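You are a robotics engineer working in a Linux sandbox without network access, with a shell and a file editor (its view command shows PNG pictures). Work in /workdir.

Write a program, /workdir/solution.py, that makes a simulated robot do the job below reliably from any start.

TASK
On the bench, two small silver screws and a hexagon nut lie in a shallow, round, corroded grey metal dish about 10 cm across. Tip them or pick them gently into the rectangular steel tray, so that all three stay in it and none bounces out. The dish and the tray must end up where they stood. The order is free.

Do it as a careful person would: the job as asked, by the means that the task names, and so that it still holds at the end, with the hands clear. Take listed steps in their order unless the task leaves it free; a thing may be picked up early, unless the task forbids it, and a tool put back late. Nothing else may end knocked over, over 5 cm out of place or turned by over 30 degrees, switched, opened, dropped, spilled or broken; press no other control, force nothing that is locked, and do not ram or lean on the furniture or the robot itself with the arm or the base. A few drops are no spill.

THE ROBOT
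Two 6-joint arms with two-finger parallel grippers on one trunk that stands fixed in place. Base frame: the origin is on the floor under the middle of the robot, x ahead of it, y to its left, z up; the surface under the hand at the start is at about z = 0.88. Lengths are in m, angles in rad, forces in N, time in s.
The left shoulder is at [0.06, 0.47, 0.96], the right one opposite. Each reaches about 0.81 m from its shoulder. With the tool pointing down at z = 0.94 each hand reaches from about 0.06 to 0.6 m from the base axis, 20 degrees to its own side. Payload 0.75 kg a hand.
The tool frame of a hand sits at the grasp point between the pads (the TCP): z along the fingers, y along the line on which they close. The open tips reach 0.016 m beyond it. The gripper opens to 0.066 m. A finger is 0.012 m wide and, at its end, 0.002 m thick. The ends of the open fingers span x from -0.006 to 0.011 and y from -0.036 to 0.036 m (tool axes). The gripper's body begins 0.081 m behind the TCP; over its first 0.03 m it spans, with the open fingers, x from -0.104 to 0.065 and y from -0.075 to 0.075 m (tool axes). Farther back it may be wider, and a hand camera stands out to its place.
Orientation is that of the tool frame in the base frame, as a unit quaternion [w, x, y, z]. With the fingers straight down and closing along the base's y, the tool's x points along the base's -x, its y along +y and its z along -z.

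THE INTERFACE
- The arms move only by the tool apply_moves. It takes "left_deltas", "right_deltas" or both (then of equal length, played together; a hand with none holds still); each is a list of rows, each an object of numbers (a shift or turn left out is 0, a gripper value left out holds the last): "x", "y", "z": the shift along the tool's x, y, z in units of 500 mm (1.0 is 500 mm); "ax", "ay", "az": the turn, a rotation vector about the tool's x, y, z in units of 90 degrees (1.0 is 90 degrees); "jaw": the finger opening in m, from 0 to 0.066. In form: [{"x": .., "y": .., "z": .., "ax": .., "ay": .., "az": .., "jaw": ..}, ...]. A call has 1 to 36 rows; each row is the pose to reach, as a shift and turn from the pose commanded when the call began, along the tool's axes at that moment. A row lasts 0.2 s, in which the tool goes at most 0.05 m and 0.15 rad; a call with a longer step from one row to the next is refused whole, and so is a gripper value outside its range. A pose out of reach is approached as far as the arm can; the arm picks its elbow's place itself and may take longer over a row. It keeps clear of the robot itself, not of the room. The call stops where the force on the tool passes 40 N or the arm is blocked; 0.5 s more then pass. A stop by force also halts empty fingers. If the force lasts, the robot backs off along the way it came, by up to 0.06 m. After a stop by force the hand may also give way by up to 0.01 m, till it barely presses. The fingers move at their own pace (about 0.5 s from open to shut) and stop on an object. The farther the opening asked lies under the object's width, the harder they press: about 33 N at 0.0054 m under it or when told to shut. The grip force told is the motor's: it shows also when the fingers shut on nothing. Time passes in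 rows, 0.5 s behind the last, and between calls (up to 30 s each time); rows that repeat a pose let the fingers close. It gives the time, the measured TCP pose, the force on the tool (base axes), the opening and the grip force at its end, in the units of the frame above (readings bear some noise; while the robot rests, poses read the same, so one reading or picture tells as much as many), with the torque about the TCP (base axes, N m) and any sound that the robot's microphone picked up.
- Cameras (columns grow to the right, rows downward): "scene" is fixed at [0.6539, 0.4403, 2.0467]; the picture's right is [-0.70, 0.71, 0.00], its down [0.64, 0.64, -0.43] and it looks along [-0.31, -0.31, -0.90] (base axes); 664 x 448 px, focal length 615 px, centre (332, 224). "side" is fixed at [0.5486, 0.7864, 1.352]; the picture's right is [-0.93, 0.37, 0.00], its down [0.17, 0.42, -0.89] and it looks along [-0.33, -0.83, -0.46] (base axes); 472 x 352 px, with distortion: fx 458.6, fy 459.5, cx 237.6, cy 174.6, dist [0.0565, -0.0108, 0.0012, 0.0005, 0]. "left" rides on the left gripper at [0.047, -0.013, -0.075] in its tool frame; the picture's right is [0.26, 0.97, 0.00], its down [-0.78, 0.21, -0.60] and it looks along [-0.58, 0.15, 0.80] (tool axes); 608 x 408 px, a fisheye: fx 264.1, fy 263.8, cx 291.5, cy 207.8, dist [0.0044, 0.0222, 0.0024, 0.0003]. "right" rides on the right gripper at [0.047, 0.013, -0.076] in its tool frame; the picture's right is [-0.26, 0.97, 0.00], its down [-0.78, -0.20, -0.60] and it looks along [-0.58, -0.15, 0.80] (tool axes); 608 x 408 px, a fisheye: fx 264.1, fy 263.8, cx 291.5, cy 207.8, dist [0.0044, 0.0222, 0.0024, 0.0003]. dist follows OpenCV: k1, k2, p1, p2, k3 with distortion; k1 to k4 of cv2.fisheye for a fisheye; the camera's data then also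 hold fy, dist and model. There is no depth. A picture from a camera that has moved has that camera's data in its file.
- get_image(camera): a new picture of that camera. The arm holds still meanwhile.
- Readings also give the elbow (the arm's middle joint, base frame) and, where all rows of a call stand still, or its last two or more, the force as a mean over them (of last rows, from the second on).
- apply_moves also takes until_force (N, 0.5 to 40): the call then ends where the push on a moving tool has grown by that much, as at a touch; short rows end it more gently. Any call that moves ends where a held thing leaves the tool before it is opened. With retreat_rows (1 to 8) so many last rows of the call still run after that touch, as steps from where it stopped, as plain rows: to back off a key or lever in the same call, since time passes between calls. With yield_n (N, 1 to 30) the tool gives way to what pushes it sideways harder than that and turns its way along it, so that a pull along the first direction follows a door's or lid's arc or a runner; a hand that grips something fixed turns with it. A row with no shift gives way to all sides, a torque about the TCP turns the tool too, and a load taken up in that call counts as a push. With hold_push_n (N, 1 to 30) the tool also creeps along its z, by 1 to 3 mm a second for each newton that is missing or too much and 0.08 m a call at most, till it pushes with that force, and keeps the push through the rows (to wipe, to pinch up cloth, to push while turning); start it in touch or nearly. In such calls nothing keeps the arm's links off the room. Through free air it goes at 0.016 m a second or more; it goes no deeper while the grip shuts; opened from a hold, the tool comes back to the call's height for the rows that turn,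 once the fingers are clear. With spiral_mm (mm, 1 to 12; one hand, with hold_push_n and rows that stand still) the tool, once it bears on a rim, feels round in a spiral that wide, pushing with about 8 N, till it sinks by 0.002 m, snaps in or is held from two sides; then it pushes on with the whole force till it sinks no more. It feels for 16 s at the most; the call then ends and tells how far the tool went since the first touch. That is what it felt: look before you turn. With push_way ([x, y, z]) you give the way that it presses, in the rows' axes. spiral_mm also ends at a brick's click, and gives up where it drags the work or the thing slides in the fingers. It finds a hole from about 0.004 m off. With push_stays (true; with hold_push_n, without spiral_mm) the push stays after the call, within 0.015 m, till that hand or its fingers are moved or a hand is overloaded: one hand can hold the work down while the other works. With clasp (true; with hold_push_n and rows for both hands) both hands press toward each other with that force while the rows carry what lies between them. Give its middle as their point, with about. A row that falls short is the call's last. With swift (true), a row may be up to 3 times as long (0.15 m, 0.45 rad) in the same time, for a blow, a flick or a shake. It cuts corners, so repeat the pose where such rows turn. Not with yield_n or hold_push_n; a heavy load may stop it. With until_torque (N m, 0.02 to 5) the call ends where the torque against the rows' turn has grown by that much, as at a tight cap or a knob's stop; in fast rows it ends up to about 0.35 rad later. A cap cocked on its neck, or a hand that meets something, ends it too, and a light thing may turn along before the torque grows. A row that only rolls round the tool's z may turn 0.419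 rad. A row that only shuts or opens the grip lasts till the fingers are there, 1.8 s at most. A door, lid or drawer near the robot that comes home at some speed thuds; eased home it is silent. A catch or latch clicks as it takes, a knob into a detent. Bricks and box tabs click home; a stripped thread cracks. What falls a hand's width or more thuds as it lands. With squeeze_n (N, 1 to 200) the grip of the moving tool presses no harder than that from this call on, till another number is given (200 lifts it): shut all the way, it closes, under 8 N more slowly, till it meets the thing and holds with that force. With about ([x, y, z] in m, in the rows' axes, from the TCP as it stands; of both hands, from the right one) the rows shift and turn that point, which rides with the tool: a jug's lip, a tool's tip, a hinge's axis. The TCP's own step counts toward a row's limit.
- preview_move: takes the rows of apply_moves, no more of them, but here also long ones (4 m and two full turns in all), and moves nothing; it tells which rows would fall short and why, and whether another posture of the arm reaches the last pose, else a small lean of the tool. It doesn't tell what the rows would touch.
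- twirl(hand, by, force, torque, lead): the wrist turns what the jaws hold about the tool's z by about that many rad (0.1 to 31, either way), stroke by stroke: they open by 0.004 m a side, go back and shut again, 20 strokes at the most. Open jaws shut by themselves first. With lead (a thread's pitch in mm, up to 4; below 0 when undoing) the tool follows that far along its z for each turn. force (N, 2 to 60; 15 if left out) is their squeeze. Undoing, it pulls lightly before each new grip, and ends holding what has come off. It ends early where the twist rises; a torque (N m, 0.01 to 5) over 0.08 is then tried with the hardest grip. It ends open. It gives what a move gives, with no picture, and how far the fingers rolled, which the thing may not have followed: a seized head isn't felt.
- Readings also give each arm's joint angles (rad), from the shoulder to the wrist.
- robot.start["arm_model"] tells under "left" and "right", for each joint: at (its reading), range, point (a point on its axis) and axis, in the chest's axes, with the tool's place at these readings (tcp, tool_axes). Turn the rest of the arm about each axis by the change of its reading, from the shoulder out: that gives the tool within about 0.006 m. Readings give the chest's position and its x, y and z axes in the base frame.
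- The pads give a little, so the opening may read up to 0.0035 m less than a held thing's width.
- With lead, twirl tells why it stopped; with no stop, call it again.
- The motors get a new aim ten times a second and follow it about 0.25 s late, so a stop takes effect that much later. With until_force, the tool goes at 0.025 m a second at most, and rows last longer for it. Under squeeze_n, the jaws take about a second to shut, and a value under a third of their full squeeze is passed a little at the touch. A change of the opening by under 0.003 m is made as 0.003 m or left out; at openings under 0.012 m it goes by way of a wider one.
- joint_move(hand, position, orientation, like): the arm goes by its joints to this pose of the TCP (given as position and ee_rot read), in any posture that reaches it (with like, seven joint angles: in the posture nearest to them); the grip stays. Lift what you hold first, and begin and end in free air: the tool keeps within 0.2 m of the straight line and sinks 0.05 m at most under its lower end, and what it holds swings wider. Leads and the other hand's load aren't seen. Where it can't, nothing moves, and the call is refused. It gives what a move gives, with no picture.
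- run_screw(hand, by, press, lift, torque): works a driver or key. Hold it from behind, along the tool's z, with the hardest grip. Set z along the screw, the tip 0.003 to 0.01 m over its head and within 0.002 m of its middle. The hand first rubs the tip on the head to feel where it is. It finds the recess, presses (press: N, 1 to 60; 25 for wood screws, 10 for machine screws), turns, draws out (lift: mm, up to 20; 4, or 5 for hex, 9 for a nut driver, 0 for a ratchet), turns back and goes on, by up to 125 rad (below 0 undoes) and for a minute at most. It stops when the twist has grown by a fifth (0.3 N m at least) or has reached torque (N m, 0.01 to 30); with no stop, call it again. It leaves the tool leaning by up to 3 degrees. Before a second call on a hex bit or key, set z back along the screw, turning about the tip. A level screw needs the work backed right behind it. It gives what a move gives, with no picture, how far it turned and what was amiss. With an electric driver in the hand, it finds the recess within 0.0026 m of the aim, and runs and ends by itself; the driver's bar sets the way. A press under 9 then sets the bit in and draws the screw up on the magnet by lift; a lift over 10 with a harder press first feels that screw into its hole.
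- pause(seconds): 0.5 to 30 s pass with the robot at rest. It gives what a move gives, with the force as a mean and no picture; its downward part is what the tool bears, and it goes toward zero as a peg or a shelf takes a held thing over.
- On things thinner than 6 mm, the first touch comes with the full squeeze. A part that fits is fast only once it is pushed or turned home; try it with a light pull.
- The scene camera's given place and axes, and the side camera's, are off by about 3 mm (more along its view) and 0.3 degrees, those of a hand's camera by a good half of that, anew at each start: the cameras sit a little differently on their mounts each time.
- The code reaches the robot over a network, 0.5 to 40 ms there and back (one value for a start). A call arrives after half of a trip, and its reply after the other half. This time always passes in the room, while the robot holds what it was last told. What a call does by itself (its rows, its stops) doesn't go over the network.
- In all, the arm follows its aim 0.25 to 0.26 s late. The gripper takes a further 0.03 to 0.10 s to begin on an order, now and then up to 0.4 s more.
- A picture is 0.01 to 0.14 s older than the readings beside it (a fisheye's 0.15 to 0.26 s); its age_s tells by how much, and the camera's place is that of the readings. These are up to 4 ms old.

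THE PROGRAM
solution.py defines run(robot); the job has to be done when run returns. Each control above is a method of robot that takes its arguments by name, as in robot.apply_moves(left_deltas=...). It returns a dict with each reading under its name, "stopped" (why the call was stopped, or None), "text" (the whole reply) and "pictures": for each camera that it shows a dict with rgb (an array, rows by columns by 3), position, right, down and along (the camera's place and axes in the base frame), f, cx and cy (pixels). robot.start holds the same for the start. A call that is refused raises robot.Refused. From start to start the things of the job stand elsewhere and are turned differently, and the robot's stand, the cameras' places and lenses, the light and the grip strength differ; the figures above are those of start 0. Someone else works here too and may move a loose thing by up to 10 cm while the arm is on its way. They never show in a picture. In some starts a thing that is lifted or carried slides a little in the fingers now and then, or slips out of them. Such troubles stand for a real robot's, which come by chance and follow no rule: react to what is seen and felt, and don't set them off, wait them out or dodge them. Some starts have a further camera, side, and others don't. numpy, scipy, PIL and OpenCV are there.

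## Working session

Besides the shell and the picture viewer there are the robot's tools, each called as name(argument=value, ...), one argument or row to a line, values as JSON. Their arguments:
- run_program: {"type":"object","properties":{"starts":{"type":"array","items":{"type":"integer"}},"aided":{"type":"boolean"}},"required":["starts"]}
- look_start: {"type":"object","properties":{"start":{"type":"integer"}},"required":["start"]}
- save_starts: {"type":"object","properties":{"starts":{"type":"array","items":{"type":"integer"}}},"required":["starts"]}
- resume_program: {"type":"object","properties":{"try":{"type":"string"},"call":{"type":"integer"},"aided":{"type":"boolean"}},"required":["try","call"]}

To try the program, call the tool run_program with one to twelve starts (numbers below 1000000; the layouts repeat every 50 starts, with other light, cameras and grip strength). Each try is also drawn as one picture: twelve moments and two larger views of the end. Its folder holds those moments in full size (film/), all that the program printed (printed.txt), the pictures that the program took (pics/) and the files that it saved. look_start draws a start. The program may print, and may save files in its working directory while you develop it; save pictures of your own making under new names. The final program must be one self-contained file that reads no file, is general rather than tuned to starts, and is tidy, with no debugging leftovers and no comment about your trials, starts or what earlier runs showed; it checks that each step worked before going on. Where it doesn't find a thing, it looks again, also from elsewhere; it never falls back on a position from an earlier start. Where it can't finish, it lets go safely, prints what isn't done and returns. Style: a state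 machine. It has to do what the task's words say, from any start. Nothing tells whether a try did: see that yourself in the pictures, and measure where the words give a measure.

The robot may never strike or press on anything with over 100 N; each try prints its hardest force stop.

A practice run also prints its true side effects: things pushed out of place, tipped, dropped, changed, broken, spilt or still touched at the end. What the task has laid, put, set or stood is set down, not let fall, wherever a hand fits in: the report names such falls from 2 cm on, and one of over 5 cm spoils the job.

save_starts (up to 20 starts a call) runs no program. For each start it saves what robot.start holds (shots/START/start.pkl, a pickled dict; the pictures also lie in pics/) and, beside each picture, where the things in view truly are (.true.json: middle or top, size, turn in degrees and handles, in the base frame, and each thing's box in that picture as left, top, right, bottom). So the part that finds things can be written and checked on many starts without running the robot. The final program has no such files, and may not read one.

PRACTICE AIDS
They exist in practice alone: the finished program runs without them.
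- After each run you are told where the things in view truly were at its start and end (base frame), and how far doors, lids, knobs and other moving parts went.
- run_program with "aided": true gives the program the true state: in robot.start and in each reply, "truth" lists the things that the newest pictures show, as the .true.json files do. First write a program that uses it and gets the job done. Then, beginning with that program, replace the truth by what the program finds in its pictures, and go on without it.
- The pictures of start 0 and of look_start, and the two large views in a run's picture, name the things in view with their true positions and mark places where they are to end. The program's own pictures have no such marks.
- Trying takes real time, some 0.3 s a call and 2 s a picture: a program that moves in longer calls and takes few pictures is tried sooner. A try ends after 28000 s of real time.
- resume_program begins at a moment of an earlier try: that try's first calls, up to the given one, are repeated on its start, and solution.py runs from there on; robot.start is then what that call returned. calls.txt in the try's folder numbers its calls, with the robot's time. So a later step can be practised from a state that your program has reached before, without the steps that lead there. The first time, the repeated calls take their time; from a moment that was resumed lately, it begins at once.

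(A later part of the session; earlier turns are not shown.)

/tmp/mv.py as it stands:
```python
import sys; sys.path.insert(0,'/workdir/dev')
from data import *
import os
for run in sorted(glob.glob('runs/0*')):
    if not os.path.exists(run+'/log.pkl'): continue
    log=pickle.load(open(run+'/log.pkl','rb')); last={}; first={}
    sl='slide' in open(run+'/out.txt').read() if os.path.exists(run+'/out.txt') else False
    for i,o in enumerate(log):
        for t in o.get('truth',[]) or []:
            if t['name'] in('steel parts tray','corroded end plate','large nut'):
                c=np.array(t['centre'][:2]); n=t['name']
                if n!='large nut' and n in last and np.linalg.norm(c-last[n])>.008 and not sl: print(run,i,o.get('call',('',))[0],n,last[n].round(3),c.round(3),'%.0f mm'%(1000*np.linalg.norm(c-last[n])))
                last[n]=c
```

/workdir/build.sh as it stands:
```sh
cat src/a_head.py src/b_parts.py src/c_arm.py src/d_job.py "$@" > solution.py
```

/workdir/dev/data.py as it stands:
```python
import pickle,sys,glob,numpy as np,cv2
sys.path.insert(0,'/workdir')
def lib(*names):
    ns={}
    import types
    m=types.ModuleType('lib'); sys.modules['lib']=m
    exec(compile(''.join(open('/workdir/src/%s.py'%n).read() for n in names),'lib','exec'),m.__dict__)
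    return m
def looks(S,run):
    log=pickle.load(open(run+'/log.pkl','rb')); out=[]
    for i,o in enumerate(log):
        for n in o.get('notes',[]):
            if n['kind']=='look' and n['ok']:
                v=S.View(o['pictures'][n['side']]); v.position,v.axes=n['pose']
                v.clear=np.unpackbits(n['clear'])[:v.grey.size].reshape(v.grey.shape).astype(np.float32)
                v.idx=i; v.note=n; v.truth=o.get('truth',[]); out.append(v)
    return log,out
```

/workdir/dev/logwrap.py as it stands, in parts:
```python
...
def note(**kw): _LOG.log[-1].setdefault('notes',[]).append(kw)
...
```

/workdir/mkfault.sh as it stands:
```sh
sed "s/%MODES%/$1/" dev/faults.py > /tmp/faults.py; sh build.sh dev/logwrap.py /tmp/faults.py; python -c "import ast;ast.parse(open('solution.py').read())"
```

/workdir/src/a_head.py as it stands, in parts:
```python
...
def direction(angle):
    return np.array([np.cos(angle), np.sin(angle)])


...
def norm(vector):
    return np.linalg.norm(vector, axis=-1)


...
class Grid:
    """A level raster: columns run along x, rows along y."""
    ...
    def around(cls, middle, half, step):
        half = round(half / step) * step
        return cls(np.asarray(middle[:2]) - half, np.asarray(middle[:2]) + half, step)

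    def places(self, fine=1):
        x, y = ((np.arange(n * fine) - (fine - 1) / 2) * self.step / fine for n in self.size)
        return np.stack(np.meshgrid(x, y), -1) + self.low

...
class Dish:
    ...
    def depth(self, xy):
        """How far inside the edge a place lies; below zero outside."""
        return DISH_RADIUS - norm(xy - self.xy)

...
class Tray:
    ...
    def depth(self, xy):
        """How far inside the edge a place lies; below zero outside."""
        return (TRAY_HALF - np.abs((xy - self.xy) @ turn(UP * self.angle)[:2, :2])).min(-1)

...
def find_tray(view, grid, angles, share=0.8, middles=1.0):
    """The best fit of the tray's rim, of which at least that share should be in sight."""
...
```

```bash
cd /workdir && for r in 010_start100 010_start83 010_start86 010_start88; do echo == $r; cut -c1-120 runs/$r/out.txt | head -14; cat runs/$r/printed.txt | head; done; grep -n "mode\b\|m==" runs/010_start83/solution.py | head -20
```

```text
== 010_start100
3 survey -> check_tray dish 426 20 0.94 tray 391 301 158 0.91
3 check_tray -> check_dish 391 301 0.91 
7 check_dish -> approach nut(451 10) 0.80 screw(414 -8) 0.91 screw(433 48) 0.83 | left nut 0.80 ang 0 open 34 tilt 30 co
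10 approach -> pick | left nut 0.82 ang 0 open 34 tilt 30 cost 0.35 rel 0.884 cost 0.05
   lowered in 2 calls [0.8 1.  0.5]
15 pick -> carry width 0.0211 tipz 0.9202
18 carry -> check_dish width 0.0400 tipz 0.9396
21 check_dish -> approach screw(414 -8) 0.87 screw(434 47) 0.84 | left screw 0.87 ang 22 open 34 tilt 30 cost 0.13 rel 0
24 approach -> pick | left screw 0.90 ang 24 open 34 tilt 30 cost 0.11 rel 0.884 cost 0.05
   lowered in 2 calls [1.  1.3 0.6]
29 pick -> carry width 0.0218 tipz 0.9215
32 carry -> check_dish width 0.0397 tipz 0.9406
35 check_dish -> approach screw(434 47) 0.83 | left screw 0.83 ang 18 open 34 tilt 30 cost 0.21 rel 0.884 cost 0.05
38 approach -> pick | left screw 0.87 ang 22 open 34 tilt 30 cost 0.17 rel 0.884 cost 0.05
Not done: not seen in the tray: screw, screw, nut.
== 010_start83
3 survey -> check_tray dish 429 -29 0.94 tray 396 133 148 1.03
3 check_tray -> check_dish 396 133 1.03 
7 check_dish -> approach nut(454 -39) 0.74 screw(437 -1) 0.82 screw(418 -56) 0.75 | left nut 0.74 ang 0 open 34 tilt 33 
10 approach -> pick | left nut 0.78 ang 0 open 34 tilt 33 cost 0.38 rel 0.884 cost 0.00
   lowered in 2 calls [0.3 0.5 0.6]
15 pick -> carry width 0.0207 tipz 0.9193
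18 carry -> check_dish width 0.0398 tipz 0.9399
21 check_dish -> approach screw(418 -56) 0.86 screw(437 -1) 0.82 | left screw 0.86 ang 26 open 34 tilt 30 cost 0.07 rel 
24 approach -> pick | left screw 0.85 ang 22 open 34 tilt 30 cost 0.11 rel 0.884 cost 0.00
   lowered in 2 calls [0.8 1.9 0.3]
29 pick -> carry width 0.0216 tipz 0.9213
STOP 30 apply_moves stopped in row 8 (left hand): the held thing left the tool; the commanded pose is now the measured o
32 carry -> check_dish width 0.0400 tipz 0.9507
36 check_dish -> approach screw(437 -1) 0.80 | left screw 0.80 ang 20 open 34 tilt 30 cost 0.16 rel 0.884 cost 0.00
STOP 30 apply_moves stopped in row 8 (left hand): the held thing left the tool; the commanded pose is now the measured one
Not done: not seen in the tray: screw, screw, nut.
== 010_start86
3 survey -> check_tray dish 428 -36 0.93 tray 347 175 28 0.97
3 check_tray -> check_dish 347 175 0.97 
7 check_dish -> approach nut(453 -46) 0.81 screw(416 -64) 0.83 screw(435 -8) 0.79 | left nut 0.81 ang 0 open 34 tilt 30 
10 approach -> pick | left nut 0.79 ang 0 open 34 tilt 33 cost 0.38 rel 0.884 cost 0.01
   lowered in 2 calls [1.3 0.4 1.7]
15 pick -> carry width 0.0211 tipz 0.9208
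18 carry -> check_dish width 0.0397 tipz 0.9393
21 check_dish -> approach screw(415 -64) 0.83 screw(436 -8) 0.79 | left screw 0.83 ang 22 open 34 tilt 30 cost 0.10 rel 
24 approach -> pick | left screw 0.82 ang 22 open 34 tilt 30 cost 0.10 rel 0.884 cost 0.01
   lowered in 2 calls [1.1 0.3 1.4]
29 pick -> carry width 0.0217 tipz 0.9207
32 carry -> check_dish width 0.0397 tipz 0.9404
35 check_dish -> approach screw(435 -9) 0.81 | left screw 0.81 ang 18 open 34 tilt 30 cost 0.18 rel 0.884 cost 0.01
38 approach -> pick | left screw 0.81 ang 22 open 34 tilt 30 cost 0.14 rel 0.884 cost 0.01
Not done: not seen in the tray: screw, screw, nut.
== 010_start88
3 survey -> check_tray dish 429 16 0.93 tray 411 283 128 0.97
3 check_tray -> check_dish 411 283 0.97 
7 check_dish -> approach nut(453 6) 0.82 screw(416 -11) 0.90 screw(436 44) 0.83 | left nut 0.82 ang 0 open 34 tilt 30 co
10 approach -> pick | left nut 0.80 ang 0 open 34 tilt 30 cost 0.35 rel 0.884 cost 0.08
   lowered in 2 calls [ 0.8 -0.3  0.6]
15 pick -> carry width 0.0211 tipz 0.9192
18 carry -> check_dish width 0.0400 tipz 0.9389
21 check_dish -> approach screw(416 -12) 0.89 screw(436 44) 0.81 | left screw 0.89 ang 26 open 34 tilt 30 cost 0.09 rel 
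24 approach -> pick | left screw 0.85 ang 24 open 34 tilt 30 cost 0.11 rel 0.884 cost 0.08
   lowered in 2 calls [-0.4  0.1  1.2]
29 pick -> carry width 0.0218 tipz 0.9205
32 carry -> check_dish width 0.0397 tipz 0.9395
35 check_dish -> approach screw(436 43) 0.83 | left screw 0.83 ang 18 open 34 tilt 30 cost 0.20 rel 0.884 cost 0.08
38 approach -> pick | left screw 0.82 ang 22 open 34 tilt 30 cost 0.17 rel 0.884 cost 0.08
Not done: not seen in the tray: screw, screw, nut.
```

```bash
cd /workdir && tail -30 runs/010_start83/solution.py; for r in runs/010*; do echo $r $(grep -c . $r/out.txt) $(tail -1 $r/out.txt); done; sed -n 25,34p runs/010_start83/calls.txt | cut -c1-200
```

```text
def check_tray(self):
    return self.check_dish
Job.check_tray=check_tray
def carry(self):
    global _rng
    if not hasattr(self,'drops'): self.drops=[]; _rng=np.random.default_rng(int(self.tray.xy[0]*1e6))
    arm=self.arm
    for _ in range(200):
        xy=self.dish.xy+_rng.uniform([-.14,-.05],[.04,.3])
        if min(-self.dish.depth(xy),-self.tray.depth(xy))>.014 and all(norm(xy-d)>.05 for d in self.drops):
            r=plan_pinch(arm,xy,BENCH_Z,arm.heading_to(xy)+_rng.uniform(-.8,.8),.034,self.raised,self.grasp.tilt)
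            if r: break
    arm.glide(r.above(.04)); arm.set_jaw(.04); self.holding=False; self.drops.append(xy)
    arm.rise(CLEAR_Z)
    return self.gather if len(self.drops)==3 else self.check_dish
Job.carry=carry
def gather(self):
    off=_true(self)
    for d in self.drops:
        v=self.look_at(np.minimum(d,[self.far_edge,9]),BENCH_Z,.21)
        ts=[np.array(t['centre'][:2])+off for t in _LOG.last.get('truth',[]) if t['name'] in('loose screw','large nut')]
        xy=min(ts,key=lambda t:norm(t-d)) if ts else d
        print('drop',d,'rolled',(1000*norm(xy-d)).round())
        self.look_at(np.minimum(xy+_rng.uniform(-.05,.05,2),[self.far_edge,9]),BENCH_Z,.21,_rng.uniform(-.5,.5))
        self.look_at(np.minimum(xy+_rng.uniform(-.01,.01,2),[self.far_edge,9]),BENCH_Z,.16,_rng.uniform(-.5,.5))
        r=plan_pinch(self.arm,xy,BENCH_Z,self.arm.heading_to(xy)+_rng.uniform(-.5,.5),.034,self.raised,TILT)
        if r:
            self.arm.glide(r.above(.045),r.above(.030),jaw=.034); self.arm.look(self.chart,self.raised)
    return None
Job.gather=gather
runs/010_start100 21 Not done: not seen in the tray: screw, screw, nut.
runs/010_start102 21 Not done: not seen in the tray: screw, screw, nut.
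runs/010_start103 21 Not done: not seen in the tray: screw, screw, nut.
runs/010_start81 21 Not done: not seen in the tray: screw, screw, nut.
runs/010_start82 21 Not done: not seen in the tray: screw, screw, nut.
runs/010_start83 22 Not done: not seen in the tray: screw, screw, nut.
runs/010_start84 21 Not done: not seen in the tray: screw, screw, nut.
runs/010_start85 21 Not done: not seen in the tray: screw, screw, nut.
runs/010_start86 21 Not done: not seen in the tray: screw, screw, nut.
runs/010_start87 21 Not done: not seen in the tray: screw, screw, nut.
runs/010_start88 21 Not done: not seen in the tray: screw, screw, nut.
runs/010_start89 21 Not done: not seen in the tray: screw, screw, nut.
25 46.4 s apply_moves
26 48.0 s apply_moves
27 48.9 s apply_moves
28 51.2 s apply_moves
29 52.7 s apply_moves
30 55.5 s apply_moves
31 56.9 s apply_moves
32 58.2 s apply_moves
33 60.1 s joint_move
34 61.2 s apply_moves
```

```bash
cd /workdir && sh mkfault.sh "['tray','tray','relay']"
```

```text
(no output)
```

run_program(
  starts=[154,155,156,157,209,215,216],
  aided=true,
)

```text
start 154: the program ran to its end; ended at 130 s after 77 calls; force stops 0; side effects: none; picture: runs/017_start154/film.png
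truly, at the start (base frame, m): loose screw middle [0.437, -0.003, 0.896], turned -90.0 degrees; steel parts tray middle [0.392, 0.184, 0.891], turned -43.0 degrees; loose screw middle [0.418, -0.057, 0.896], turned 129.0 degrees; large nut middle [0.455, -0.04, 0.896], turned -90.0 degrees; corroded end plate middle [0.43, -0.03, 0.886], turned -90.0 degrees; fitted regulator middle [0.591, 0.25, 1.022], turned -90.0 degrees; regulator screw middle [0.601, 0.226, 1.009], turned -90.0 degrees; shaft nut middle [0.615, 0.03, 1.026], turned -70.0 degrees; ribbed pulley middle [0.615, 0.03, 1.017], turned -70.0 degrees; bright rotor middle [0.613, -0.11, 0.929], turned -90.0 degrees; regulator screw middle [0.601, 0.273, 1.009], turned -90.0 degrees; upper right drawer middle [0.391, -0.198, 0.736], slid to 0.0 (shut 0.0, open 0.32); pulley-up alternator middle [0.615, 0.03, 0.956], turned -70.0 degrees; rusty rotor middle [0.613, -0.23, 0.929], turned -90.0 degrees; clean alternator middle [0.62, 0.25, 0.956], turned -90.0 degrees
truly, at the end (base frame, m): loose screw middle [0.391, 0.184, 0.888], turned -62.0 degrees; steel parts tray middle [0.389, 0.183, 0.891], turned -41.0 degrees; loose screw middle [0.417, 0.159, 0.888], turned 157.0 degrees; large nut middle [0.348, 0.187, 0.888], turned -42.0 degrees; black screwdriver middle [0.414, 0.694, 0.892], turned -35.0 degrees; sealed white parts bag middle [0.508, 0.663, 0.904]; T-handle wrench middle [0.389, 0.837, 0.887], turned -90.0 degrees; cross-peen hammer middle [0.31, 0.865, 0.894], turned -102.0 degrees; vice handle middle [0.66, -0.616, 0.942], turned to 2160.0 degrees (shut 0.0, open 6480.0); vice jaw middle [0.66, -0.528, 0.958], slid to 0.03 (shut 0.0, open 0.09)
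truly, parts that move: upper right drawer slides from 0 (shut) to 320 (open) mm: 0 at the start, 0 to 0 on the way, 0 at the end; vice handle turns from 0 (shut) to 6480 (open) degrees: 2160 at the start, 2160 to 2160 on the way, 2160 at the end; vice jaw slides from 0 (shut) to 90 (open) mm: 30 at the start, 30 to 30 on the way, 30 at the end; upper middle drawer slides from 0 (shut) to 320 (open) mm: 0 at the start, 0 to 0 on the way, 0 at the end; lower middle drawer slides from 0 (shut) to 320 (open) mm: 0 at the start, 0 to 0 on the way, 0 at the end; lower right drawer slides from 0 (shut) to 320 (open) mm: 0 at the start, 0 to 0 on the way, 0 at the end
The mode is tray 0
The tray belief shifted [-0.015 -0.021]
Done: both screws and the nut lie in the tray.

start 155: the program ran to its end; ended at 226 s after 123 calls; force stops 0; side effects: none; picture: runs/017_start155/film.png
truly, at the start (base frame, m): loose screw middle [0.437, -0.003, 0.896], turned -90.0 degrees; steel parts tray middle [0.413, 0.275, 0.891], turned -8.0 degrees; loose screw middle [0.418, -0.057, 0.896], turned 129.0 degrees; large nut middle [0.455, -0.04, 0.896], turned -90.0 degrees; corroded end plate middle [0.43, -0.03, 0.886], turned -90.0 degrees; fitted regulator middle [0.591, 0.25, 1.022], turned -90.0 degrees; regulator screw middle [0.601, 0.226, 1.009], turned -90.0 degrees; regulator screw middle [0.601, 0.273, 1.009], turned -90.0 degrees; clean alternator middle [0.62, 0.25, 0.956], turned -90.0 degrees; shaft nut middle [0.615, 0.03, 1.026], turned -70.0 degrees; ribbed pulley middle [0.615, 0.03, 1.017], turned -70.0 degrees; bright rotor middle [0.613, -0.11, 0.929], turned -90.0 degrees; pulley-up alternator middle [0.615, 0.03, 0.956], turned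 -70.0 degrees; upper right drawer middle [0.391, -0.198, 0.736], slid to 0.0 (shut 0.0, open 0.32); upper middle drawer middle [0.391, 0.327, 0.736], slid to 0.0 (shut 0.0, open 0.32); rusty rotor middle [0.613, -0.23, 0.929], turned -90.0 degrees
truly, at the end (base frame, m): loose screw middle [0.379, 0.283, 0.888], turned -52.0 degrees; steel parts tray middle [0.412, 0.275, 0.891], turned -8.0 degrees; loose screw middle [0.413, 0.278, 0.888], turned 168.0 degrees; large nut middle [0.45, 0.273, 0.888], turned -86.0 degrees; vice handle middle [0.66, -0.616, 0.942], turned to 2160.0 degrees (shut 0.0, open 6480.0)
truly, parts that move: upper right drawer slides from 0 (shut) to 320 (open) mm: 0 at the start, 0 to 0 on the way, 0 at the end; upper middle drawer slides from 0 (shut) to 320 (open) mm: 0 at the start, 0 to 0 on the way, 0 at the end; vice handle turns from 0 (shut) to 6480 (open) degrees: 2160 at the start, 2160 to 2160 on the way, 2160 at the end; vice jaw slides from 0 (shut) to 90 (open) mm: 30 at the start, 30 to 30 on the way, 30 at the end; lower middle drawer slides from 0 (shut) to 320 (open) mm: 0 at the start, 0 to 0 on the way, 0 at the end; lower right drawer slides from 0 (shut) to 320 (open) mm: 0 at the start, 0 to 0 on the way, 0 at the end
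The mode is tray 1
The tray belief shifted [ 0.043 -0.089]
Done: both screws and the nut lie in the tray.

start 156: the program ran to its end; ended at 230 s after 126 calls; force stops 0; side effects: none; picture: runs/017_start156/film.png
truly, at the start (base frame, m): loose screw middle [0.487, -0.003, 0.896], turned -90.0 degrees; steel parts tray middle [0.501, 0.21, 0.891], turned 0.0 degrees; loose screw middle [0.468, -0.057, 0.896], turned 129.0 degrees; large nut middle [0.505, -0.04, 0.896], turned -90.0 degrees; corroded end plate middle [0.48, -0.03, 0.886], turned -90.0 degrees; fitted regulator middle [0.641, 0.25, 1.022], turned -90.0 degrees; regulator screw middle [0.651, 0.226, 1.009], turned -90.0 degrees; regulator screw middle [0.651, 0.273, 1.009], turned -90.0 degrees; shaft nut middle [0.665, 0.03, 1.026], turned -70.0 degrees; ribbed pulley middle [0.665, 0.03, 1.017], turned -70.0 degrees; clean alternator middle [0.67, 0.25, 0.956], turned -90.0 degrees; pulley-up alternator middle [0.665, 0.03, 0.956], turned -70.0 degrees; upper right drawer middle [0.441, -0.198, 0.736], slid to 0.0 (shut 0.0, open 0.32); upper middle drawer middle [0.441, 0.327, 0.736], slid to 0.0 (shut 0.0, open 0.32); bright rotor middle [0.663, -0.11, 0.929], turned -90.0 degrees
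truly, at the end (base frame, m): loose screw middle [0.501, 0.211, 0.888], turned -56.0 degrees; steel parts tray middle [0.501, 0.21, 0.891], turned 0.0 degrees; loose screw middle [0.464, 0.211, 0.888], turned 179.0 degrees; large nut middle [0.537, 0.212, 0.888], turned -26.0 degrees; sealed white parts bag middle [0.558, 0.663, 0.904]
truly, parts that move: upper right drawer slides from 0 (shut) to 320 (open) mm: 0 at the start, 0 to 0 on the way, 0 at the end; upper middle drawer slides from 0 (shut) to 320 (open) mm: 0 at the start, 0 to 0 on the way, 0 at the end; lower middle drawer slides from 0 (shut) to 320 (open) mm: 0 at the start, 0 to 0 on the way, 0 at the end; lower right drawer slides from 0 (shut) to 320 (open) mm: 0 at the start, 0 to 0 on the way, 0 at the end
The mode is tray 0
The tray belief shifted [-0.065 -0.039]
Done: both screws and the nut lie in the tray.

start 157: the program ran to its end; ended at 229 s after 122 calls; force stops 0; side effects: none; picture: runs/017_start157/film.png
truly, at the start (base frame, m): loose screw middle [0.487, -0.003, 0.896], turned -90.0 degrees; steel parts tray middle [0.426, 0.27, 0.891], turned 135.0 degrees; loose screw middle [0.468, -0.057, 0.896], turned 129.0 degrees; large nut middle [0.505, -0.04, 0.896], turned -90.0 degrees; corroded end plate middle [0.48, -0.03, 0.886], turned -90.0 degrees; fitted regulator middle [0.641, 0.25, 1.022], turned -90.0 degrees; regulator screw middle [0.651, 0.226, 1.009], turned -90.0 degrees; regulator screw middle [0.651, 0.273, 1.009], turned -90.0 degrees; shaft nut middle [0.665, 0.03, 1.026], turned -70.0 degrees; ribbed pulley middle [0.665, 0.03, 1.017], turned -70.0 degrees; clean alternator middle [0.67, 0.25, 0.956], turned -90.0 degrees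; upper right drawer middle [0.441, -0.198, 0.736], slid to 0.0 (shut 0.0, open 0.32); pulley-up alternator middle [0.665, 0.03, 0.956], turned -70.0 degrees; bright rotor middle [0.663, -0.11, 0.929], turned -90.0 degrees; upper middle drawer middle [0.441, 0.327, 0.736], slid to 0.0 (shut 0.0, open 0.32); rusty rotor middle [0.663, -0.23, 0.929], turned -90.0 degrees
truly, at the end (base frame, m): loose screw middle [0.453, 0.246, 0.888], turned -52.0 degrees; steel parts tray middle [0.426, 0.271, 0.891], turned 135.0 degrees; loose screw middle [0.426, 0.27, 0.888], turned 166.0 degrees; large nut middle [0.397, 0.297, 0.888], turned -87.0 degrees; black screwdriver middle [0.463, 0.694, 0.892], turned -35.0 degrees; T-handle wrench middle [0.439, 0.837, 0.887], turned -90.0 degrees; sealed white parts bag middle [0.558, 0.663, 0.904]; cross-peen hammer middle [0.36, 0.865, 0.894], turned -102.0 degrees
truly, parts that move: upper right drawer slides from 0 (shut) to 320 (open) mm: 0 at the start, 0 to 0 on the way, 0 at the end; upper middle drawer slides from 0 (shut) to 320 (open) mm: 0 at the start, 0 to 0 on the way, 0 at the end; lower middle drawer slides from 0 (shut) to 320 (open) mm: 0 at the start, 0 to 0 on the way, 0 at the end; lower right drawer slides from 0 (shut) to 320 (open) mm: 0 at the start, 0 to 0 on the way, 0 at the end
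The mode is tray 0
The tray belief shifted [0.038 0.014]
Done: both screws and the nut lie in the tray.

start 209: the program ran to its end; ended at 376 s after 208 calls; force stops 0; side effects: none; picture: runs/017_start209/film.png
truly, at the start (base frame, m): loose screw middle [0.487, -0.053, 0.896], turned -90.0 degrees; steel parts tray middle [0.475, 0.123, 0.891], turned 6.0 degrees; loose screw middle [0.468, -0.107, 0.896], turned 129.0 degrees; large nut middle [0.505, -0.09, 0.896], turned -90.0 degrees; corroded end plate middle [0.48, -0.08, 0.886], turned -90.0 degrees; fitted regulator middle [0.641, 0.2, 1.022], turned -90.0 degrees; regulator screw middle [0.651, 0.176, 1.009], turned -90.0 degrees; regulator screw middle [0.651, 0.223, 1.009], turned -90.0 degrees; shaft nut middle [0.665, -0.02, 1.026], turned -70.0 degrees; ribbed pulley middle [0.665, -0.02, 1.017], turned -70.0 degrees; upper right drawer middle [0.441, -0.248, 0.736], slid to 0.0 (shut 0.0, open 0.32); pulley-up alternator middle [0.665, -0.02, 0.956], turned -70.0 degrees; clean alternator middle [0.67, 0.2, 0.956], turned -90.0 degrees; bright rotor middle [0.663, -0.16, 0.929], turned -90.0 degrees
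truly, at the end (base frame, m): loose screw middle [0.524, 0.214, 0.888], turned -53.0 degrees; steel parts tray middle [0.487, 0.206, 0.891], turned 10.0 degrees; loose screw middle [0.496, 0.208, 0.888], turned 113.0 degrees; large nut middle [0.451, 0.201, 0.888], turned -79.0 degrees; black screwdriver middle [0.464, 0.644, 0.892], turned -35.0 degrees; T-handle wrench middle [0.439, 0.787, 0.887], turned -90.0 degrees; sealed white parts bag middle [0.558, 0.613, 0.904]; cross-peen hammer middle [0.36, 0.815, 0.894], turned -102.0 degrees; stubby screwdriver middle [0.418, 0.98, 0.897], turned -99.0 degrees; flat clear wrapper middle [0.594, 0.812, 0.881], its own corners [[0.561, 0.879, 0.881], [0.544, 0.756, 0.88], [0.628, 0.744, 0.881], [0.645, 0.867, 0.881]], 100% lying open
truly, parts that move: upper right drawer slides from 0 (shut) to 320 (open) mm: 0 at the start, 0 to 0 on the way, 0 at the end; upper middle drawer slides from 0 (shut) to 320 (open) mm: 0 at the start, 0 to 0 on the way, 0 at the end; lower middle drawer slides from 0 (shut) to 320 (open) mm: 0 at the start, 0 to 0 on the way, 0 at the end; lower right drawer slides from 0 (shut) to 320 (open) mm: 0 at the start, 0 to 0 on the way, 0 at the end
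The mode is tray 1
The tray belief shifted [ 0.027 -0.017]
STOP 19 apply_moves stopped in row 8 (left hand): the held thing left the tool; the commanded pose is now the measured one
The nut slipped out of the fingers.
STOP 72 apply_moves stopped in row 5 (left hand): the held thing left the tool; the commanded pose is now the measured one
The screw slipped out of the fingers.
STOP 95 apply_moves stopped in row 5 (left hand): the held thing left the tool; the commanded pose is now the measured one
The screw slipped out of the fingers.
STOP 119 apply_moves stopped in row 5 (left hand): the held

start 215: the program ran to its end; ended at 585 s after 340 calls; force stops 0; side effects: none; picture: runs/017_start215/film.png
truly, at the start (base frame, m): loose screw middle [0.487, -0.053, 0.896], turned -90.0 degrees; steel parts tray middle [0.449, 0.112, 0.891], turned 25.0 degrees; loose screw middle [0.468, -0.107, 0.896], turned 129.0 degrees; large nut middle [0.505, -0.09, 0.896], turned -90.0 degrees; corroded end plate middle [0.48, -0.08, 0.886], turned -90.0 degrees; fitted regulator middle [0.641, 0.2, 1.022], turned -90.0 degrees; regulator screw middle [0.651, 0.176, 1.009], turned -90.0 degrees; shaft nut middle [0.665, -0.02, 1.026], turned -70.0 degrees; ribbed pulley middle [0.665, -0.02, 1.017], turned -70.0 degrees; regulator screw middle [0.651, 0.223, 1.009], turned -90.0 degrees; upper right drawer middle [0.441, -0.248, 0.736], slid to 0.0 (shut 0.0, open 0.32); pulley-up alternator middle [0.665, -0.02, 0.956], turned -70.0 degrees; bright rotor middle [0.663, -0.16, 0.929], turned -90.0 degrees; upper middle drawer middle [0.441, 0.277, 0.736], slid to 0.0 (shut 0.0, open 0.32); clean alternator middle [0.67, 0.2, 0.956], turned -90.0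 degrees
truly, at the end (base frame, m): loose screw middle [0.369, 0.16, 0.888], turned 118.0 degrees; steel parts tray middle [0.383, 0.16, 0.891], turned 25.0 degrees; loose screw middle [0.377, 0.143, 0.888], turned 98.0 degrees; large nut middle [0.418, 0.177, 0.888], turned -51.0 degrees; black screwdriver middle [0.464, 0.644, 0.892], turned -35.0 degrees; T-handle wrench middle [0.439, 0.787, 0.887], turned -90.0 degrees; sealed white parts bag middle [0.558, 0.613, 0.904]; cross-peen hammer middle [0.36, 0.815, 0.894], turned -102.0 degrees; stubby screwdriver middle [0.418, 0.98, 0.897], turned -99.0 degrees; flat clear wrapper middle [0.594, 0.812, 0.881], its own corners [[0.561, 0.879, 0.881], [0.544, 0.756, 0.88], [0.628, 0.744, 0.881], [0.645, 0.867, 0.881]], 100% lying open; red case latch middle [0.632, 0.774, 0.909], turned to 0.0 degrees (shut 0.0, open 80.0)
truly, parts that move: upper right drawer slides from 0 (shut) to 320 (open) mm: 0 at the start, 0 to 0 on the way, 0 at the end; upper middle drawer slides from 0 (shut) to 320 (open) mm: 0 at the start, 0 to 0 on the way, 0 at the end; red case latch turns from 0 (shut) to 80 (open) degrees: 0 at the start, 0 to 0 on the way, 0 at the end
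The mode is relay 0
set_down: something lies under the fingers
Done: both screws and the nut lie in the tray.

start 216: the program ran to its end; ended at 228 s after 125 calls; force stops 0; side effects: none; picture: runs/017_start216/film.png
truly, at the start (base frame, m): loose screw middle [0.437, -0.103, 0.896], turned -90.0 degrees; steel parts tray middle [0.374, 0.161, 0.891], turned -81.0 degrees; loose screw middle [0.418, -0.157, 0.896], turned 129.0 degrees; large nut middle [0.455, -0.14, 0.896], turned -90.0 degrees; corroded end plate middle [0.43, -0.13, 0.886], turned -90.0 degrees; fitted regulator middle [0.591, 0.15, 1.022], turned -90.0 degrees; regulator screw middle [0.601, 0.126, 1.009], turned -90.0 degrees; shaft nut middle [0.615, -0.07, 1.026], turned -70.0 degrees; ribbed pulley middle [0.615, -0.07, 1.017], turned -70.0 degrees; clean alternator middle [0.62, 0.15, 0.956], turned -90.0 degrees; pulley-up alternator middle [0.615, -0.07, 0.956], turned -70.0 degrees; upper middle drawer middle [0.391, 0.227, 0.736], slid to 0.0 (shut 0.0, open 0.32); bright rotor middle [0.613, -0.21, 0.929], turned -90.0 degrees
truly, at the end (base frame, m): loose screw middle [0.375, 0.163, 0.888], turned -71.0 degrees; steel parts tray middle [0.374, 0.161, 0.891], turned -81.0 degrees; loose screw middle [0.369, 0.202, 0.888], turned 120.0 degrees; large nut middle [0.383, 0.125, 0.888], turned -78.0 degrees; T-handle wrench middle [0.389, 0.737, 0.887], turned -90.0 degrees; black screwdriver middle [0.413, 0.594, 0.892], turned -35.0 degrees; cross-peen hammer middle [0.31, 0.765, 0.894], turned -102.0 degrees; sealed white parts bag middle [0.508, 0.563, 0.904]; stubby screwdriver middle [0.368, 0.93, 0.897], turned -99.0 degrees; flat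 clear wrapper middle [0.544, 0.762, 0.881], its own corners [[0.511, 0.829, 0.881], [0.494, 0.706, 0.88], [0.578, 0.694, 0.881], [0.595, 0.818, 0.881]], 100% lying open; rotor assembly middle [0.49, 0.95, 0.941], turned -108.0 degrees; thick press ring middle [0.658, 0.728, 0.961], turned -90.0 degrees; red screwdriver middle [0.365, 1.009, 0.893], turned -74.0 degrees; tool case lid middle [0.656, 0.693, 0.925], turned to -0.0 degrees (shut 0.0, open 110.0); vice jaw middle [0.66, -0.628, 0.958], slid to 0.03 (shut 0.0, open 0.09)
truly, parts that move: upper middle drawer slides from 0 (shut) to 320 (open) mm: 0 at the start, 0 to 0 on the way, 0 at the end; vice jaw slides from 0 (shut) to 90 (open) mm: 30 at the start, 30 to 30 on the way, 30 at the end; vice handle turns from 0 (shut) to 6480 (open) degrees: 2160 at the start, 2160 to 2160 on the way, 2160 at the end; red case latch turns from 0 (shut) to 80 (open) degrees: 0 at the start, 0 to 0 on the way, 0 at the end; lower middle drawer slides from 0 (shut) to 320 (open) mm: 0 at the start, 0 to 0 on the way, 0 at the end; upper right drawer slides from 0 (shut) to 320 (open) mm: 0 at the start, 0 to 0 on the way, 0 at the end; lower right drawer slides from 0 (shut) to 320 (open) mm: 0 at the start, 0 to 0 on the way, 0 at the end; tool case lid turns from 0 (shut) to 110 (open) degrees: -0 at the start, -0 to -0 on the way, -0 at the end
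The mode is tray 1
The tray belief shifted [0.038 0.003]
Done: both screws and the nut lie in the tray.
```

```bash
cd /workdir && python /tmp/mv.py | grep 017_; for r in 017_start209 017_start215; do echo == $r; grep -v lowered runs/$r/out.txt | cut -c1-150; done; head -14 runs/017_start154/out.txt | cut -c1-150
```

```text
runs/017_start209 19 apply_moves steel parts tray [0.475 0.123] [0.487 0.206] 84 mm
runs/017_start215 40 apply_moves steel parts tray [0.449 0.112] [0.383 0.16 ] 82 mm
== 017_start209
The mode is tray 1
3 survey -> check_tray dish 483 -84 0.95 tray 479 118 5 1.04
7 check_tray -> check_dish 477 120 0.97 
The tray belief shifted [ 0.027 -0.017]
10 check_dish -> approach nut(507 -93) 0.73 screw(471 -110) 0.90 screw(490 -56) 0.89 | left nut 0.73 ang 0 open 34 tilt 45 cost 0.78 rel 0.884 cost 0.
13 approach -> pick | left nut 0.71 ang 0 open 34 tilt 45 cost 0.78 rel 0.884 cost 0.18
18 pick -> carry width 0.0212 tipz 0.9213
STOP 19 apply_moves stopped in row 8 (left hand): the held thing left the tool; the commanded pose is now the measured one
The nut slipped out of the fingers.
25 check_tray -> check_tray 487 201 0.92 
34 check_tray -> check_dish 490 203 1.05 
37 check_dish -> approach screw(489 -57) 0.89 screw(470 -111) 0.87 | left screw 0.89 ang 22 open 34 tilt 36 cost 0.25 rel 0.884 cost 0.10
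40 approach -> pick | left screw 0.94 ang 24 open 34 tilt 33 cost 0.18 rel 0.884 cost 0.10
45 pick -> carry width 0.0216 tipz 0.9185
48 carry -> set_down width 0.0216 tipz 0.9212
52 set_down -> check_tray
61 check_tray -> check_dish 490 203 1.04 screw 0.93
64 check_dish -> approach screw(471 -110) 0.87 | left screw 0.87 ang 20 open 34 tilt 45 cost 0.40 rel 0.884 cost 0.18
67 approach -> pick | left screw 0.85 ang 26 open 34 tilt 42 cost 0.29 rel 0.884 cost 0.18
STOP 72 apply_moves stopped in row 5 (left hand): the held thing left the tool; the commanded pose is now the measured one
The screw slipped out of the fingers.
84 check_tray -> check_dish 490 203 1.05 screw 0.95
87 check_dish -> approach screw(469 -111) 0.86 | left screw 0.86 ang 28 open 34 tilt 42 cost 0.27 rel 0.884 cost 0.18
90 approach -> pick | left screw 0.86 ang 28 open 34 tilt 42 cost 0.27 rel 0.884 cost 0.18
STOP 95 apply_moves stopped in row 5 (left hand): the held thing left the tool; the commanded pose is now the measured one
The screw slipped out of the fingers.
107 check_tray -> check_dish 490 203 1.05 screw 0.90
110 check_dish -> approach screw(471 -112) 0.79 | left screw 0.79 ang 32 open 34 tilt 42 cost 0.24 rel 0.884 cost 0.18
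113 approach -> pick | left screw 0.82 ang 30 open 34 tilt 42 cost 0.26 rel 0.884 cost 0.18
STOP 119 apply_moves stopped in row 5 (left hand): the held thing left the tool; the commanded pose is now the measured one
The screw slipped out of the fingers.
131 check_tray -> check_dish 490 203 1.05 screw 0.95
134 check_dish -> approach screw(475 -110) 0.70 | left screw 0.70 ang 28 open 34 tilt 42 cost 0.28 rel 0.884 cost 0.18
140 approach -> pick | left screw 0.76 ang 230 open 34 tilt 45 cost 0.39 rel 0.884 cost 0.18
146 pick -> carry width 0.0090 tipz 0.9236
149 carry -> set_down width 0.0090 tipz 0.9193
153 set_down -> check_tray
162 check_tray -> check_dish 490 203 1.04 screw 0.94 screw 0.94
171 check_dish -> start_search 
171 start_search -> search_bench
183 search_bench -> approach nut(498 40) 0.81 | left nut 0.81 ang 0 open 34 tilt 30 cost 0.13 rel 0.884 cost 0.35
186 approach -> pick | left nut 0.79 ang 0 open 34 tilt 30 cost 0.13 rel 0.884 cost 0.35
191 pick -> carry width 0.0209 tipz 0.9199
194 carry -> set_down width 0.0209 tipz 0.9189
198 set_down -> check_tray
204 check_tray -> check_dish 489 201 0.96 nut 0.81 screw 0.94 screw 0.92
207 check_dish -> None 
Done: both screws and the nut lie in the tray.
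== 017_start215
The mode is relay 0
3 survey -> check_tray dish 482 -83 0.95 tray 452 109 25 1.07
7 check_tray -> check_dish 452 110 1.02 
10 check_dish -> approach nut(507 -92) 0.68 screw(490 -55) 0.89 screw(470 -110) 0.88 | right nut 0.68 ang 0 open 34 tilt 30 cost 0.09 rel 0.880 cost 0
18 approach -> pick | right nut 0.73 ang 0 open 34 tilt 30 cost 0.09 rel 0.880 cost 0.00
23 pick -> carry width 0.0209 tipz 0.9208
26 carry -> set_down width 0.0209 tipz 0.9203
30 set_down -> start_search
30 start_search -> search_bench
42 search_bench -> approach nut(420 -3) 0.83 | left nut 0.83 ang 20 open 34 tilt 30 cost 0.15 rel 0.884 cost 0.00
51 approach -> pick | left nut 0.76 ang 20 open 34 tilt 30 cost 0.15 rel 0.884 cost 0.00
56 pick -> carry width 0.0209 tipz 0.9172
59 carry -> carry width 0.0209 tipz 0.9183
62 carry -> set_down width 0.0209 tipz 0.9215
66 set_down -> survey
69 survey -> check_tray dish 482 -83 0.96 tray 386 157 25 1.08
79 check_tray -> check_dish 386 159 1.06 
82 check_dish -> approach screw(490 -55) 0.90 screw(470 -110) 0.87 | right screw 0.90 ang 24 open 24 tilt 30 cost 0.18 rel 0.880 cost 0.00
90 approach -> pick | right screw 0.92 ang 20 open 24 tilt 30 cost 0.21 rel 0.880 cost 0.00
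95 pick -> carry width 0.0087 tipz 0.9211
98 carry -> set_down width 0.0087 tipz 0.9191
102 set_down -> start_search
102 start_search -> search_bench
114 search_bench -> approach nut(420 -4) 0.82 screw(395 14) 0.90 | left nut 0.82 ang 20 open 34 tilt 30 cost 0.19 rel 0.884 cost 0.00
123 approach -> pick | left nut 0.77 ang 20 open 34 tilt 30 cost 0.19 rel 0.884 cost 0.00
128 pick -> carry width 0.0207 tipz 0.9188
131 carry -> set_down width 0.0207 tipz 0.9182
135 set_down -> check_tray
144 check_tray -> check_dish 386 159 1.05 nut 0.85
147 check_dish -> approach screw(470 -110) 0.86 | right screw 0.86 ang 24 open 24 tilt 30 cost 0.15 rel 0.880 cost 0.00
155 approach -> pick | right screw 0.90 ang 22 open 24 tilt 30 cost 0.17 rel 0.880 cost 0.00
160 pick -> carry width 0.0087 tipz 0.9209
163 carry -> set_down width 0.0087 tipz 0.9179
set_down: something lies under the fingers
173 survey -> check_tray dish 482 -82 0.96 tray 386 157 25 1.07
183 check_tray -> check_dish 386 159 1.06 nut 0.82
192 check_dish -> start_search 
192 start_search -> search_bench
204 search_bench -> approach screw(392 12) 0.78 screw(402 16) 0.74 | left screw 0.78 ang 58 open 24 tilt 9 cost 1.53 rel 0.884 cost 0.30
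210 approach -> pick | left screw 0.82 ang 54 open 24 tilt 30 cost 2.02 rel 0.884 cost 0.30
215 pick -> check_dish width 0.0239 tipz 0.8822
225 check_dish -> start_search 
225 start_search -> search_bench
237 search_bench -> approach screw(393 22) 0.86 screw(406 24) 0.83 | left screw 0.86 ang 284 open 24 tilt 21 cost 2.15 rel 0.884 cost 0.25
240 approach -> pick | left screw 0.89 ang 290 open 24 tilt 21 cost 1.66 rel 0.884 cost 0.25
245 pick -> check_dish width 0.0239 tipz 0.8826
255 check_dish -> start_search 
255 start_search -> search_bench
267 search_bench -> approach screw(395 22) 0.93 screw(415 30) 0.92 | left screw 0.93 ang 114 open 17 tilt 30 cost 1.84 rel 0.884 cost 0.23
273 approach -> pick | left screw 0.96 ang 108 open 24 tilt 30 cost 1.43 rel 0.884 cost 0.23
278 pick -> carry width 0.0035 tipz 0.9168
281 carry -> set_down width 0.0035 tipz 0.9174
285 set_down -> check_tray
294 check_tray -> check_dish 386 159 1.05 nut 0.81 screw 0.93
303 check_dish -> start_search 
303 start_search -> search_bench
315 search_bench -> approach screw(426 43) 0.93 | left screw 0.93 ang 20 open 34 tilt 30 cost 0.18 rel 0.884 cost 2.91
318 approach -> pick | left screw 0.96 ang 20 open 34 tilt 30 cost 0.18 rel 0.884 cost 2.91
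323 pick -> carry width 0.0219 tipz 0.9191
326 carry -> set_down width 0.0219 tipz 0.9140
330 set_down -> check_tray
336 check_tray -> check_dish 386 159 1.01 nut 0.82 screw 0.94 screw 0.91
339 check_dish -> None 
Done: both screws and the nut lie in the tray.
The mode is tray 0
3 survey -> check_tray dish 429 -29 0.93 tray 390 184 138 1.12
7 check_tray -> check_dish 390 184 1.02 
The tray belief shifted [-0.015 -0.021]
10 check_dish -> approach nut(453 -39) 0.82 screw(416 -56) 0.92 screw(435 -1) 0.90 | left nut 0.82 ang 0 open 34 tilt 30 cost 0.33 rel 0.884 cost 0.05
13 approach -> pick | left nut 0.82 ang 0 open 34 tilt 30 cost 0.33 rel 0.884 cost 0.05
   lowered in 2 calls [ 0.4  1.  -0.2]
18 pick -> carry width 0.0211 tipz 0.9203
21 carry -> set_down width 0.0211 tipz 0.9227
   lowered in 2 calls [-0.4  0.4  0.6]
25 set_down -> check_tray
28 check_tray -> check_tray 387 184 0.91 
31 check_tray -> check_dish 387 183 0.92 nut 0.82
34 check_dish -> approach screw(418 -56) 0.92 screw(436 -2) 0.91 | left screw 0.92 ang 22 open 34 tilt 30 cost 0.11 rel 0.884 cost 0.08
```

```bash
cd /workdir && cat > dev/t_under.py <<'E'
"""Score maps of the tray in the carry views."""
import sys; sys.path.insert(0,'/workdir/dev')
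from data import *
from multiprocessing import Pool
S=lib('a_head','b_parts')
def one(run):
    try: log,vs=looks(S,run)
    except Exception as e: return []
    names={i:n['name'] for i,o in enumerate(log) for n in o.get('notes',[]) if n['kind']=='state'}
    out=[]; rng=np.random.default_rng(1)
    for v in vs:
        if names.get(v.idx)!='carry' or not v.truth: continue
        (_,D,_),(_,T,an)=v.note['raised']; T=S.Tray(T,an)
        tt=[x for x in v.truth if x['name']=='steel parts tray']
        if not tt or np.linalg.norm(T.xy-tt[0]['centre'][:2])>.012 or T.depth(v.note['place'][:2])<0: continue
        res=[]
        for k in range(5):
            d=np.zeros(2) if k==0 else rng.uniform(.015,.06)*S.direction(rng.uniform(0,7) if k<3 else an+np.pi/2*rng.integers(4)+rng.normal(0,.1))
            B=S.Tray(T.xy+d,an); g=S.Grid.around(B.xy,.16,.0015); dist=np.linalg.norm(g.places()-B.xy,axis=-1); A=an+np.radians([-3,0,3])
            near=S.find_tray(v,g,A,.25,dist<.006).score; far=S.find_tray(v,g,A,.25,(dist>.012)&(dist<.08)).score
            near5=S.find_tray(v,g,A,.5,dist<.006).score; far5=S.find_tray(v,g,A,.5,(dist>.012)&(dist<.08)).score
            res.append((np.linalg.norm(d),near,far,near5,far5))
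        out.append((run,v.idx,res))
    return out
if __name__=='__main__':
    runs=sorted(glob.glob('runs/01[1-7]*'))
    with Pool(2) as p: R=sum(p.map(one,runs,1),[])
    pickle.dump(R,open('/tmp/under.pkl','wb')); print(len(R))
    A=np.array([r[2] for r in R]); pc=lambda x:np.percentile(x,[0,1,5,50,95,99,100]).round(2)
    for n,f in((1,2),(3,4)):
        print('true near',pc(A[:,0,n]),'near-far',pc(A[:,0,n]-A[:,0,f]))
        print('shifted near',pc(A[:,1:,n]),'near-far',pc(A[:,1:,n]-A[:,1:,f]),'accepted',(A[:,1:,n]>.6).mean())
E
time python dev/t_under.py
```

```text
155
true near [0.57 0.59 0.67 0.82 0.93 0.96 0.98] near-far [-0.08 -0.07 -0.03  0.1   0.25  0.26  0.27]
shifted near [0.   0.   0.03 0.3  0.59 0.69 0.84] near-far [-0.96 -0.88 -0.81 -0.52 -0.22 -0.08 -0.02] accepted 0.04838709677419355
true near [0.56 0.58 0.62 0.79 0.91 0.95 0.98] near-far [-0.05 -0.04 -0.    0.11  0.25  0.27  0.29]
shifted near [0.   0.   0.03 0.29 0.57 0.65 0.75] near-far [-0.94 -0.87 -0.79 -0.5  -0.2  -0.06 -0.  ] accepted 0.035483870967741936
real	2m52.489s
user	5m17.339s
sys	0m19.313s
```

```bash
cd /workdir && python - <<'E'
import glob,re,collections
tot=collections.Counter(); sl=collections.Counter()
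for run in sorted(glob.glob('runs/01[1-7]*')+glob.glob('runs/00[789]*')):
    L=open(run+'/out.txt').read().split('\n'); ev=[]; cur=None
    for i,l in enumerate(L):
        m=re.search(r'approach -> pick \| (\w+) (\w+) \S+ ang \S+ open (\d+) tilt (\d+)',l)
        if m: cur=[m[2]+m[3],int(m[4]),'ok']; ev.append(cur)
        if cur and 'left the tool' in l: cur[2]='SLIP@'+('lift' if 'lowered' in L[i-1] else 'later')+re.search(r'row (\d+)',l)[1]
        if cur and 'pick -> check_dish' in l: cur[2]='miss'
    for k,t,r in ev: tot[k]+=1; sl[k]+=r.startswith('SLIP')
    if any(r.startswith('SLIP') for k,t,r in ev): print(run[5:],' '.join('%s/%d:%s'%tuple(e) for e in ev[:9]))
print(tot,sl)
E
```

```text
009_start70 nut34/30:ok screw34/30:SLIP@later5 screw34/30:ok screw34/30:ok
011_start106 screw24/30:SLIP@lift5 screw24/30:ok screw24/30:ok screw34/30:miss screw34/30:ok screw34/30:SLIP@lift6 screw24/30:ok
011_start107 nut34/36:ok screw34/30:SLIP@lift5 screw34/30:ok screw34/33:ok screw24/30:ok
011_start110 nut34/30:ok screw34/30:ok screw34/30:SLIP@later4 nut34/30:ok screw34/30:ok screw34/30:ok screw34/30:ok
011_start111 nut34/36:ok screw34/30:ok screw34/30:SLIP@later9
011_start112 nut34/30:ok screw34/30:ok screw34/30:SLIP@lift5 screw34/30:ok screw24/30:ok screw34/30:SLIP@later6 screw34/30:ok
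012_start119 nut34/30:SLIP@lift5 nut34/30:ok screw34/30:ok screw34/30:SLIP@later7 screw34/9:ok screw34/9:ok screw34/21:ok
014_start127 nut34/30:ok screw34/30:ok screw34/30:ok nut34/30:ok screw34/30:ok screw34/30:SLIP@lift5 screw34/30:ok screw34/30:ok screw34/30:ok
014_start129 nut34/30:ok screw34/30:SLIP@later6 screw17/30:ok screw34/30:ok screw34/30:SLIP@later14
015_start135 nut34/30:ok lump42/30:ok lump42/30:SLIP@later13
015_start136 screw34/30:SLIP@later5 screw34/30:ok screw34/30:ok lump42/30:SLIP@later15
016_start116 nut34/48:ok screw34/36:ok screw34/45:SLIP@lift5 screw24/48:SLIP@later18 screw34/30:ok
017_start209 nut34/45:SLIP@later8 screw34/33:ok screw34/42:SLIP@lift5 screw34/42:SLIP@lift5 screw34/42:SLIP@lift5 screw34/45:ok nut34/30:ok
Counter({'screw34': 199, 'nut34': 96, 'screw24': 33, 'screw17': 19, 'lump42': 9}) Counter({'screw34': 16, 'nut34': 2, 'screw24': 2, 'lump42': 2, 'screw17': 0})
```

```bash
cd /workdir && python - <<'E'
import pickle,numpy as np
A=np.array([r[2] for r in pickle.load(open('/tmp/under.pkl','rb'))])
for n,f in((1,2),(3,4)):
  for th in(.5,.55,.6):
    for m in(.07,.1,.13):
        ok=(A[...,n]>th)&(A[...,n]>A[...,f]-m); print(n,th,m,'true rejected %.3f'%(1-ok[:,0].mean()),'shift accepted %.3f'%ok[:,1:].mean(),(1000*A[:,1:,0][ok[:,1:]]).round()[:10])
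E
```

```text
1 0.5 0.07 true rejected 0.006 shift accepted 0.006 [16. 16. 16. 21.]
1 0.5 0.1 true rejected 0.000 shift accepted 0.013 [16. 16. 16. 16. 21. 21. 16. 24.]
1 0.5 0.13 true rejected 0.000 shift accepted 0.016 [16. 16. 16. 16. 16. 21. 21. 16. 16. 24.]
1 0.55 0.07 true rejected 0.006 shift accepted 0.006 [16. 16. 16. 21.]
1 0.55 0.1 true rejected 0.000 shift accepted 0.013 [16. 16. 16. 16. 21. 21. 16. 24.]
1 0.55 0.13 true rejected 0.000 shift accepted 0.016 [16. 16. 16. 16. 16. 21. 21. 16. 16. 24.]
1 0.6 0.07 true rejected 0.026 shift accepted 0.006 [16. 16. 16. 21.]
1 0.6 0.1 true rejected 0.019 shift accepted 0.013 [16. 16. 16. 16. 21. 21. 16. 24.]
1 0.6 0.13 true rejected 0.019 shift accepted 0.016 [16. 16. 16. 16. 16. 21. 21. 16. 16. 24.]
3 0.5 0.07 true rejected 0.000 shift accepted 0.015 [16. 16. 16. 16. 21. 21. 16. 16. 24.]
3 0.5 0.1 true rejected 0.000 shift accepted 0.016 [16. 16. 16. 16. 16. 21. 21. 16. 16. 24.]
3 0.5 0.13 true rejected 0.000 shift accepted 0.023 [16. 16. 16. 16. 16. 16. 21. 49. 16. 21.]
3 0.55 0.07 true rejected 0.000 shift accepted 0.013 [16. 16. 16. 16. 21. 21. 16. 24.]
3 0.55 0.1 true rejected 0.000 shift accepted 0.015 [16. 16. 16. 16. 16. 21. 21. 16. 24.]
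3 0.55 0.13 true rejected 0.000 shift accepted 0.018 [16. 16. 16. 16. 16. 21. 49. 21. 16. 21.]
3 0.6 0.07 true rejected 0.032 shift accepted 0.008 [16. 16. 16. 16. 24.]
3 0.6 0.1 true rejected 0.032 shift accepted 0.010 [16. 16. 16. 16. 16. 24.]
3 0.6 0.13 true rejected 0.032 shift accepted 0.013 [16. 16. 16. 16. 49. 16. 21. 24.]
```

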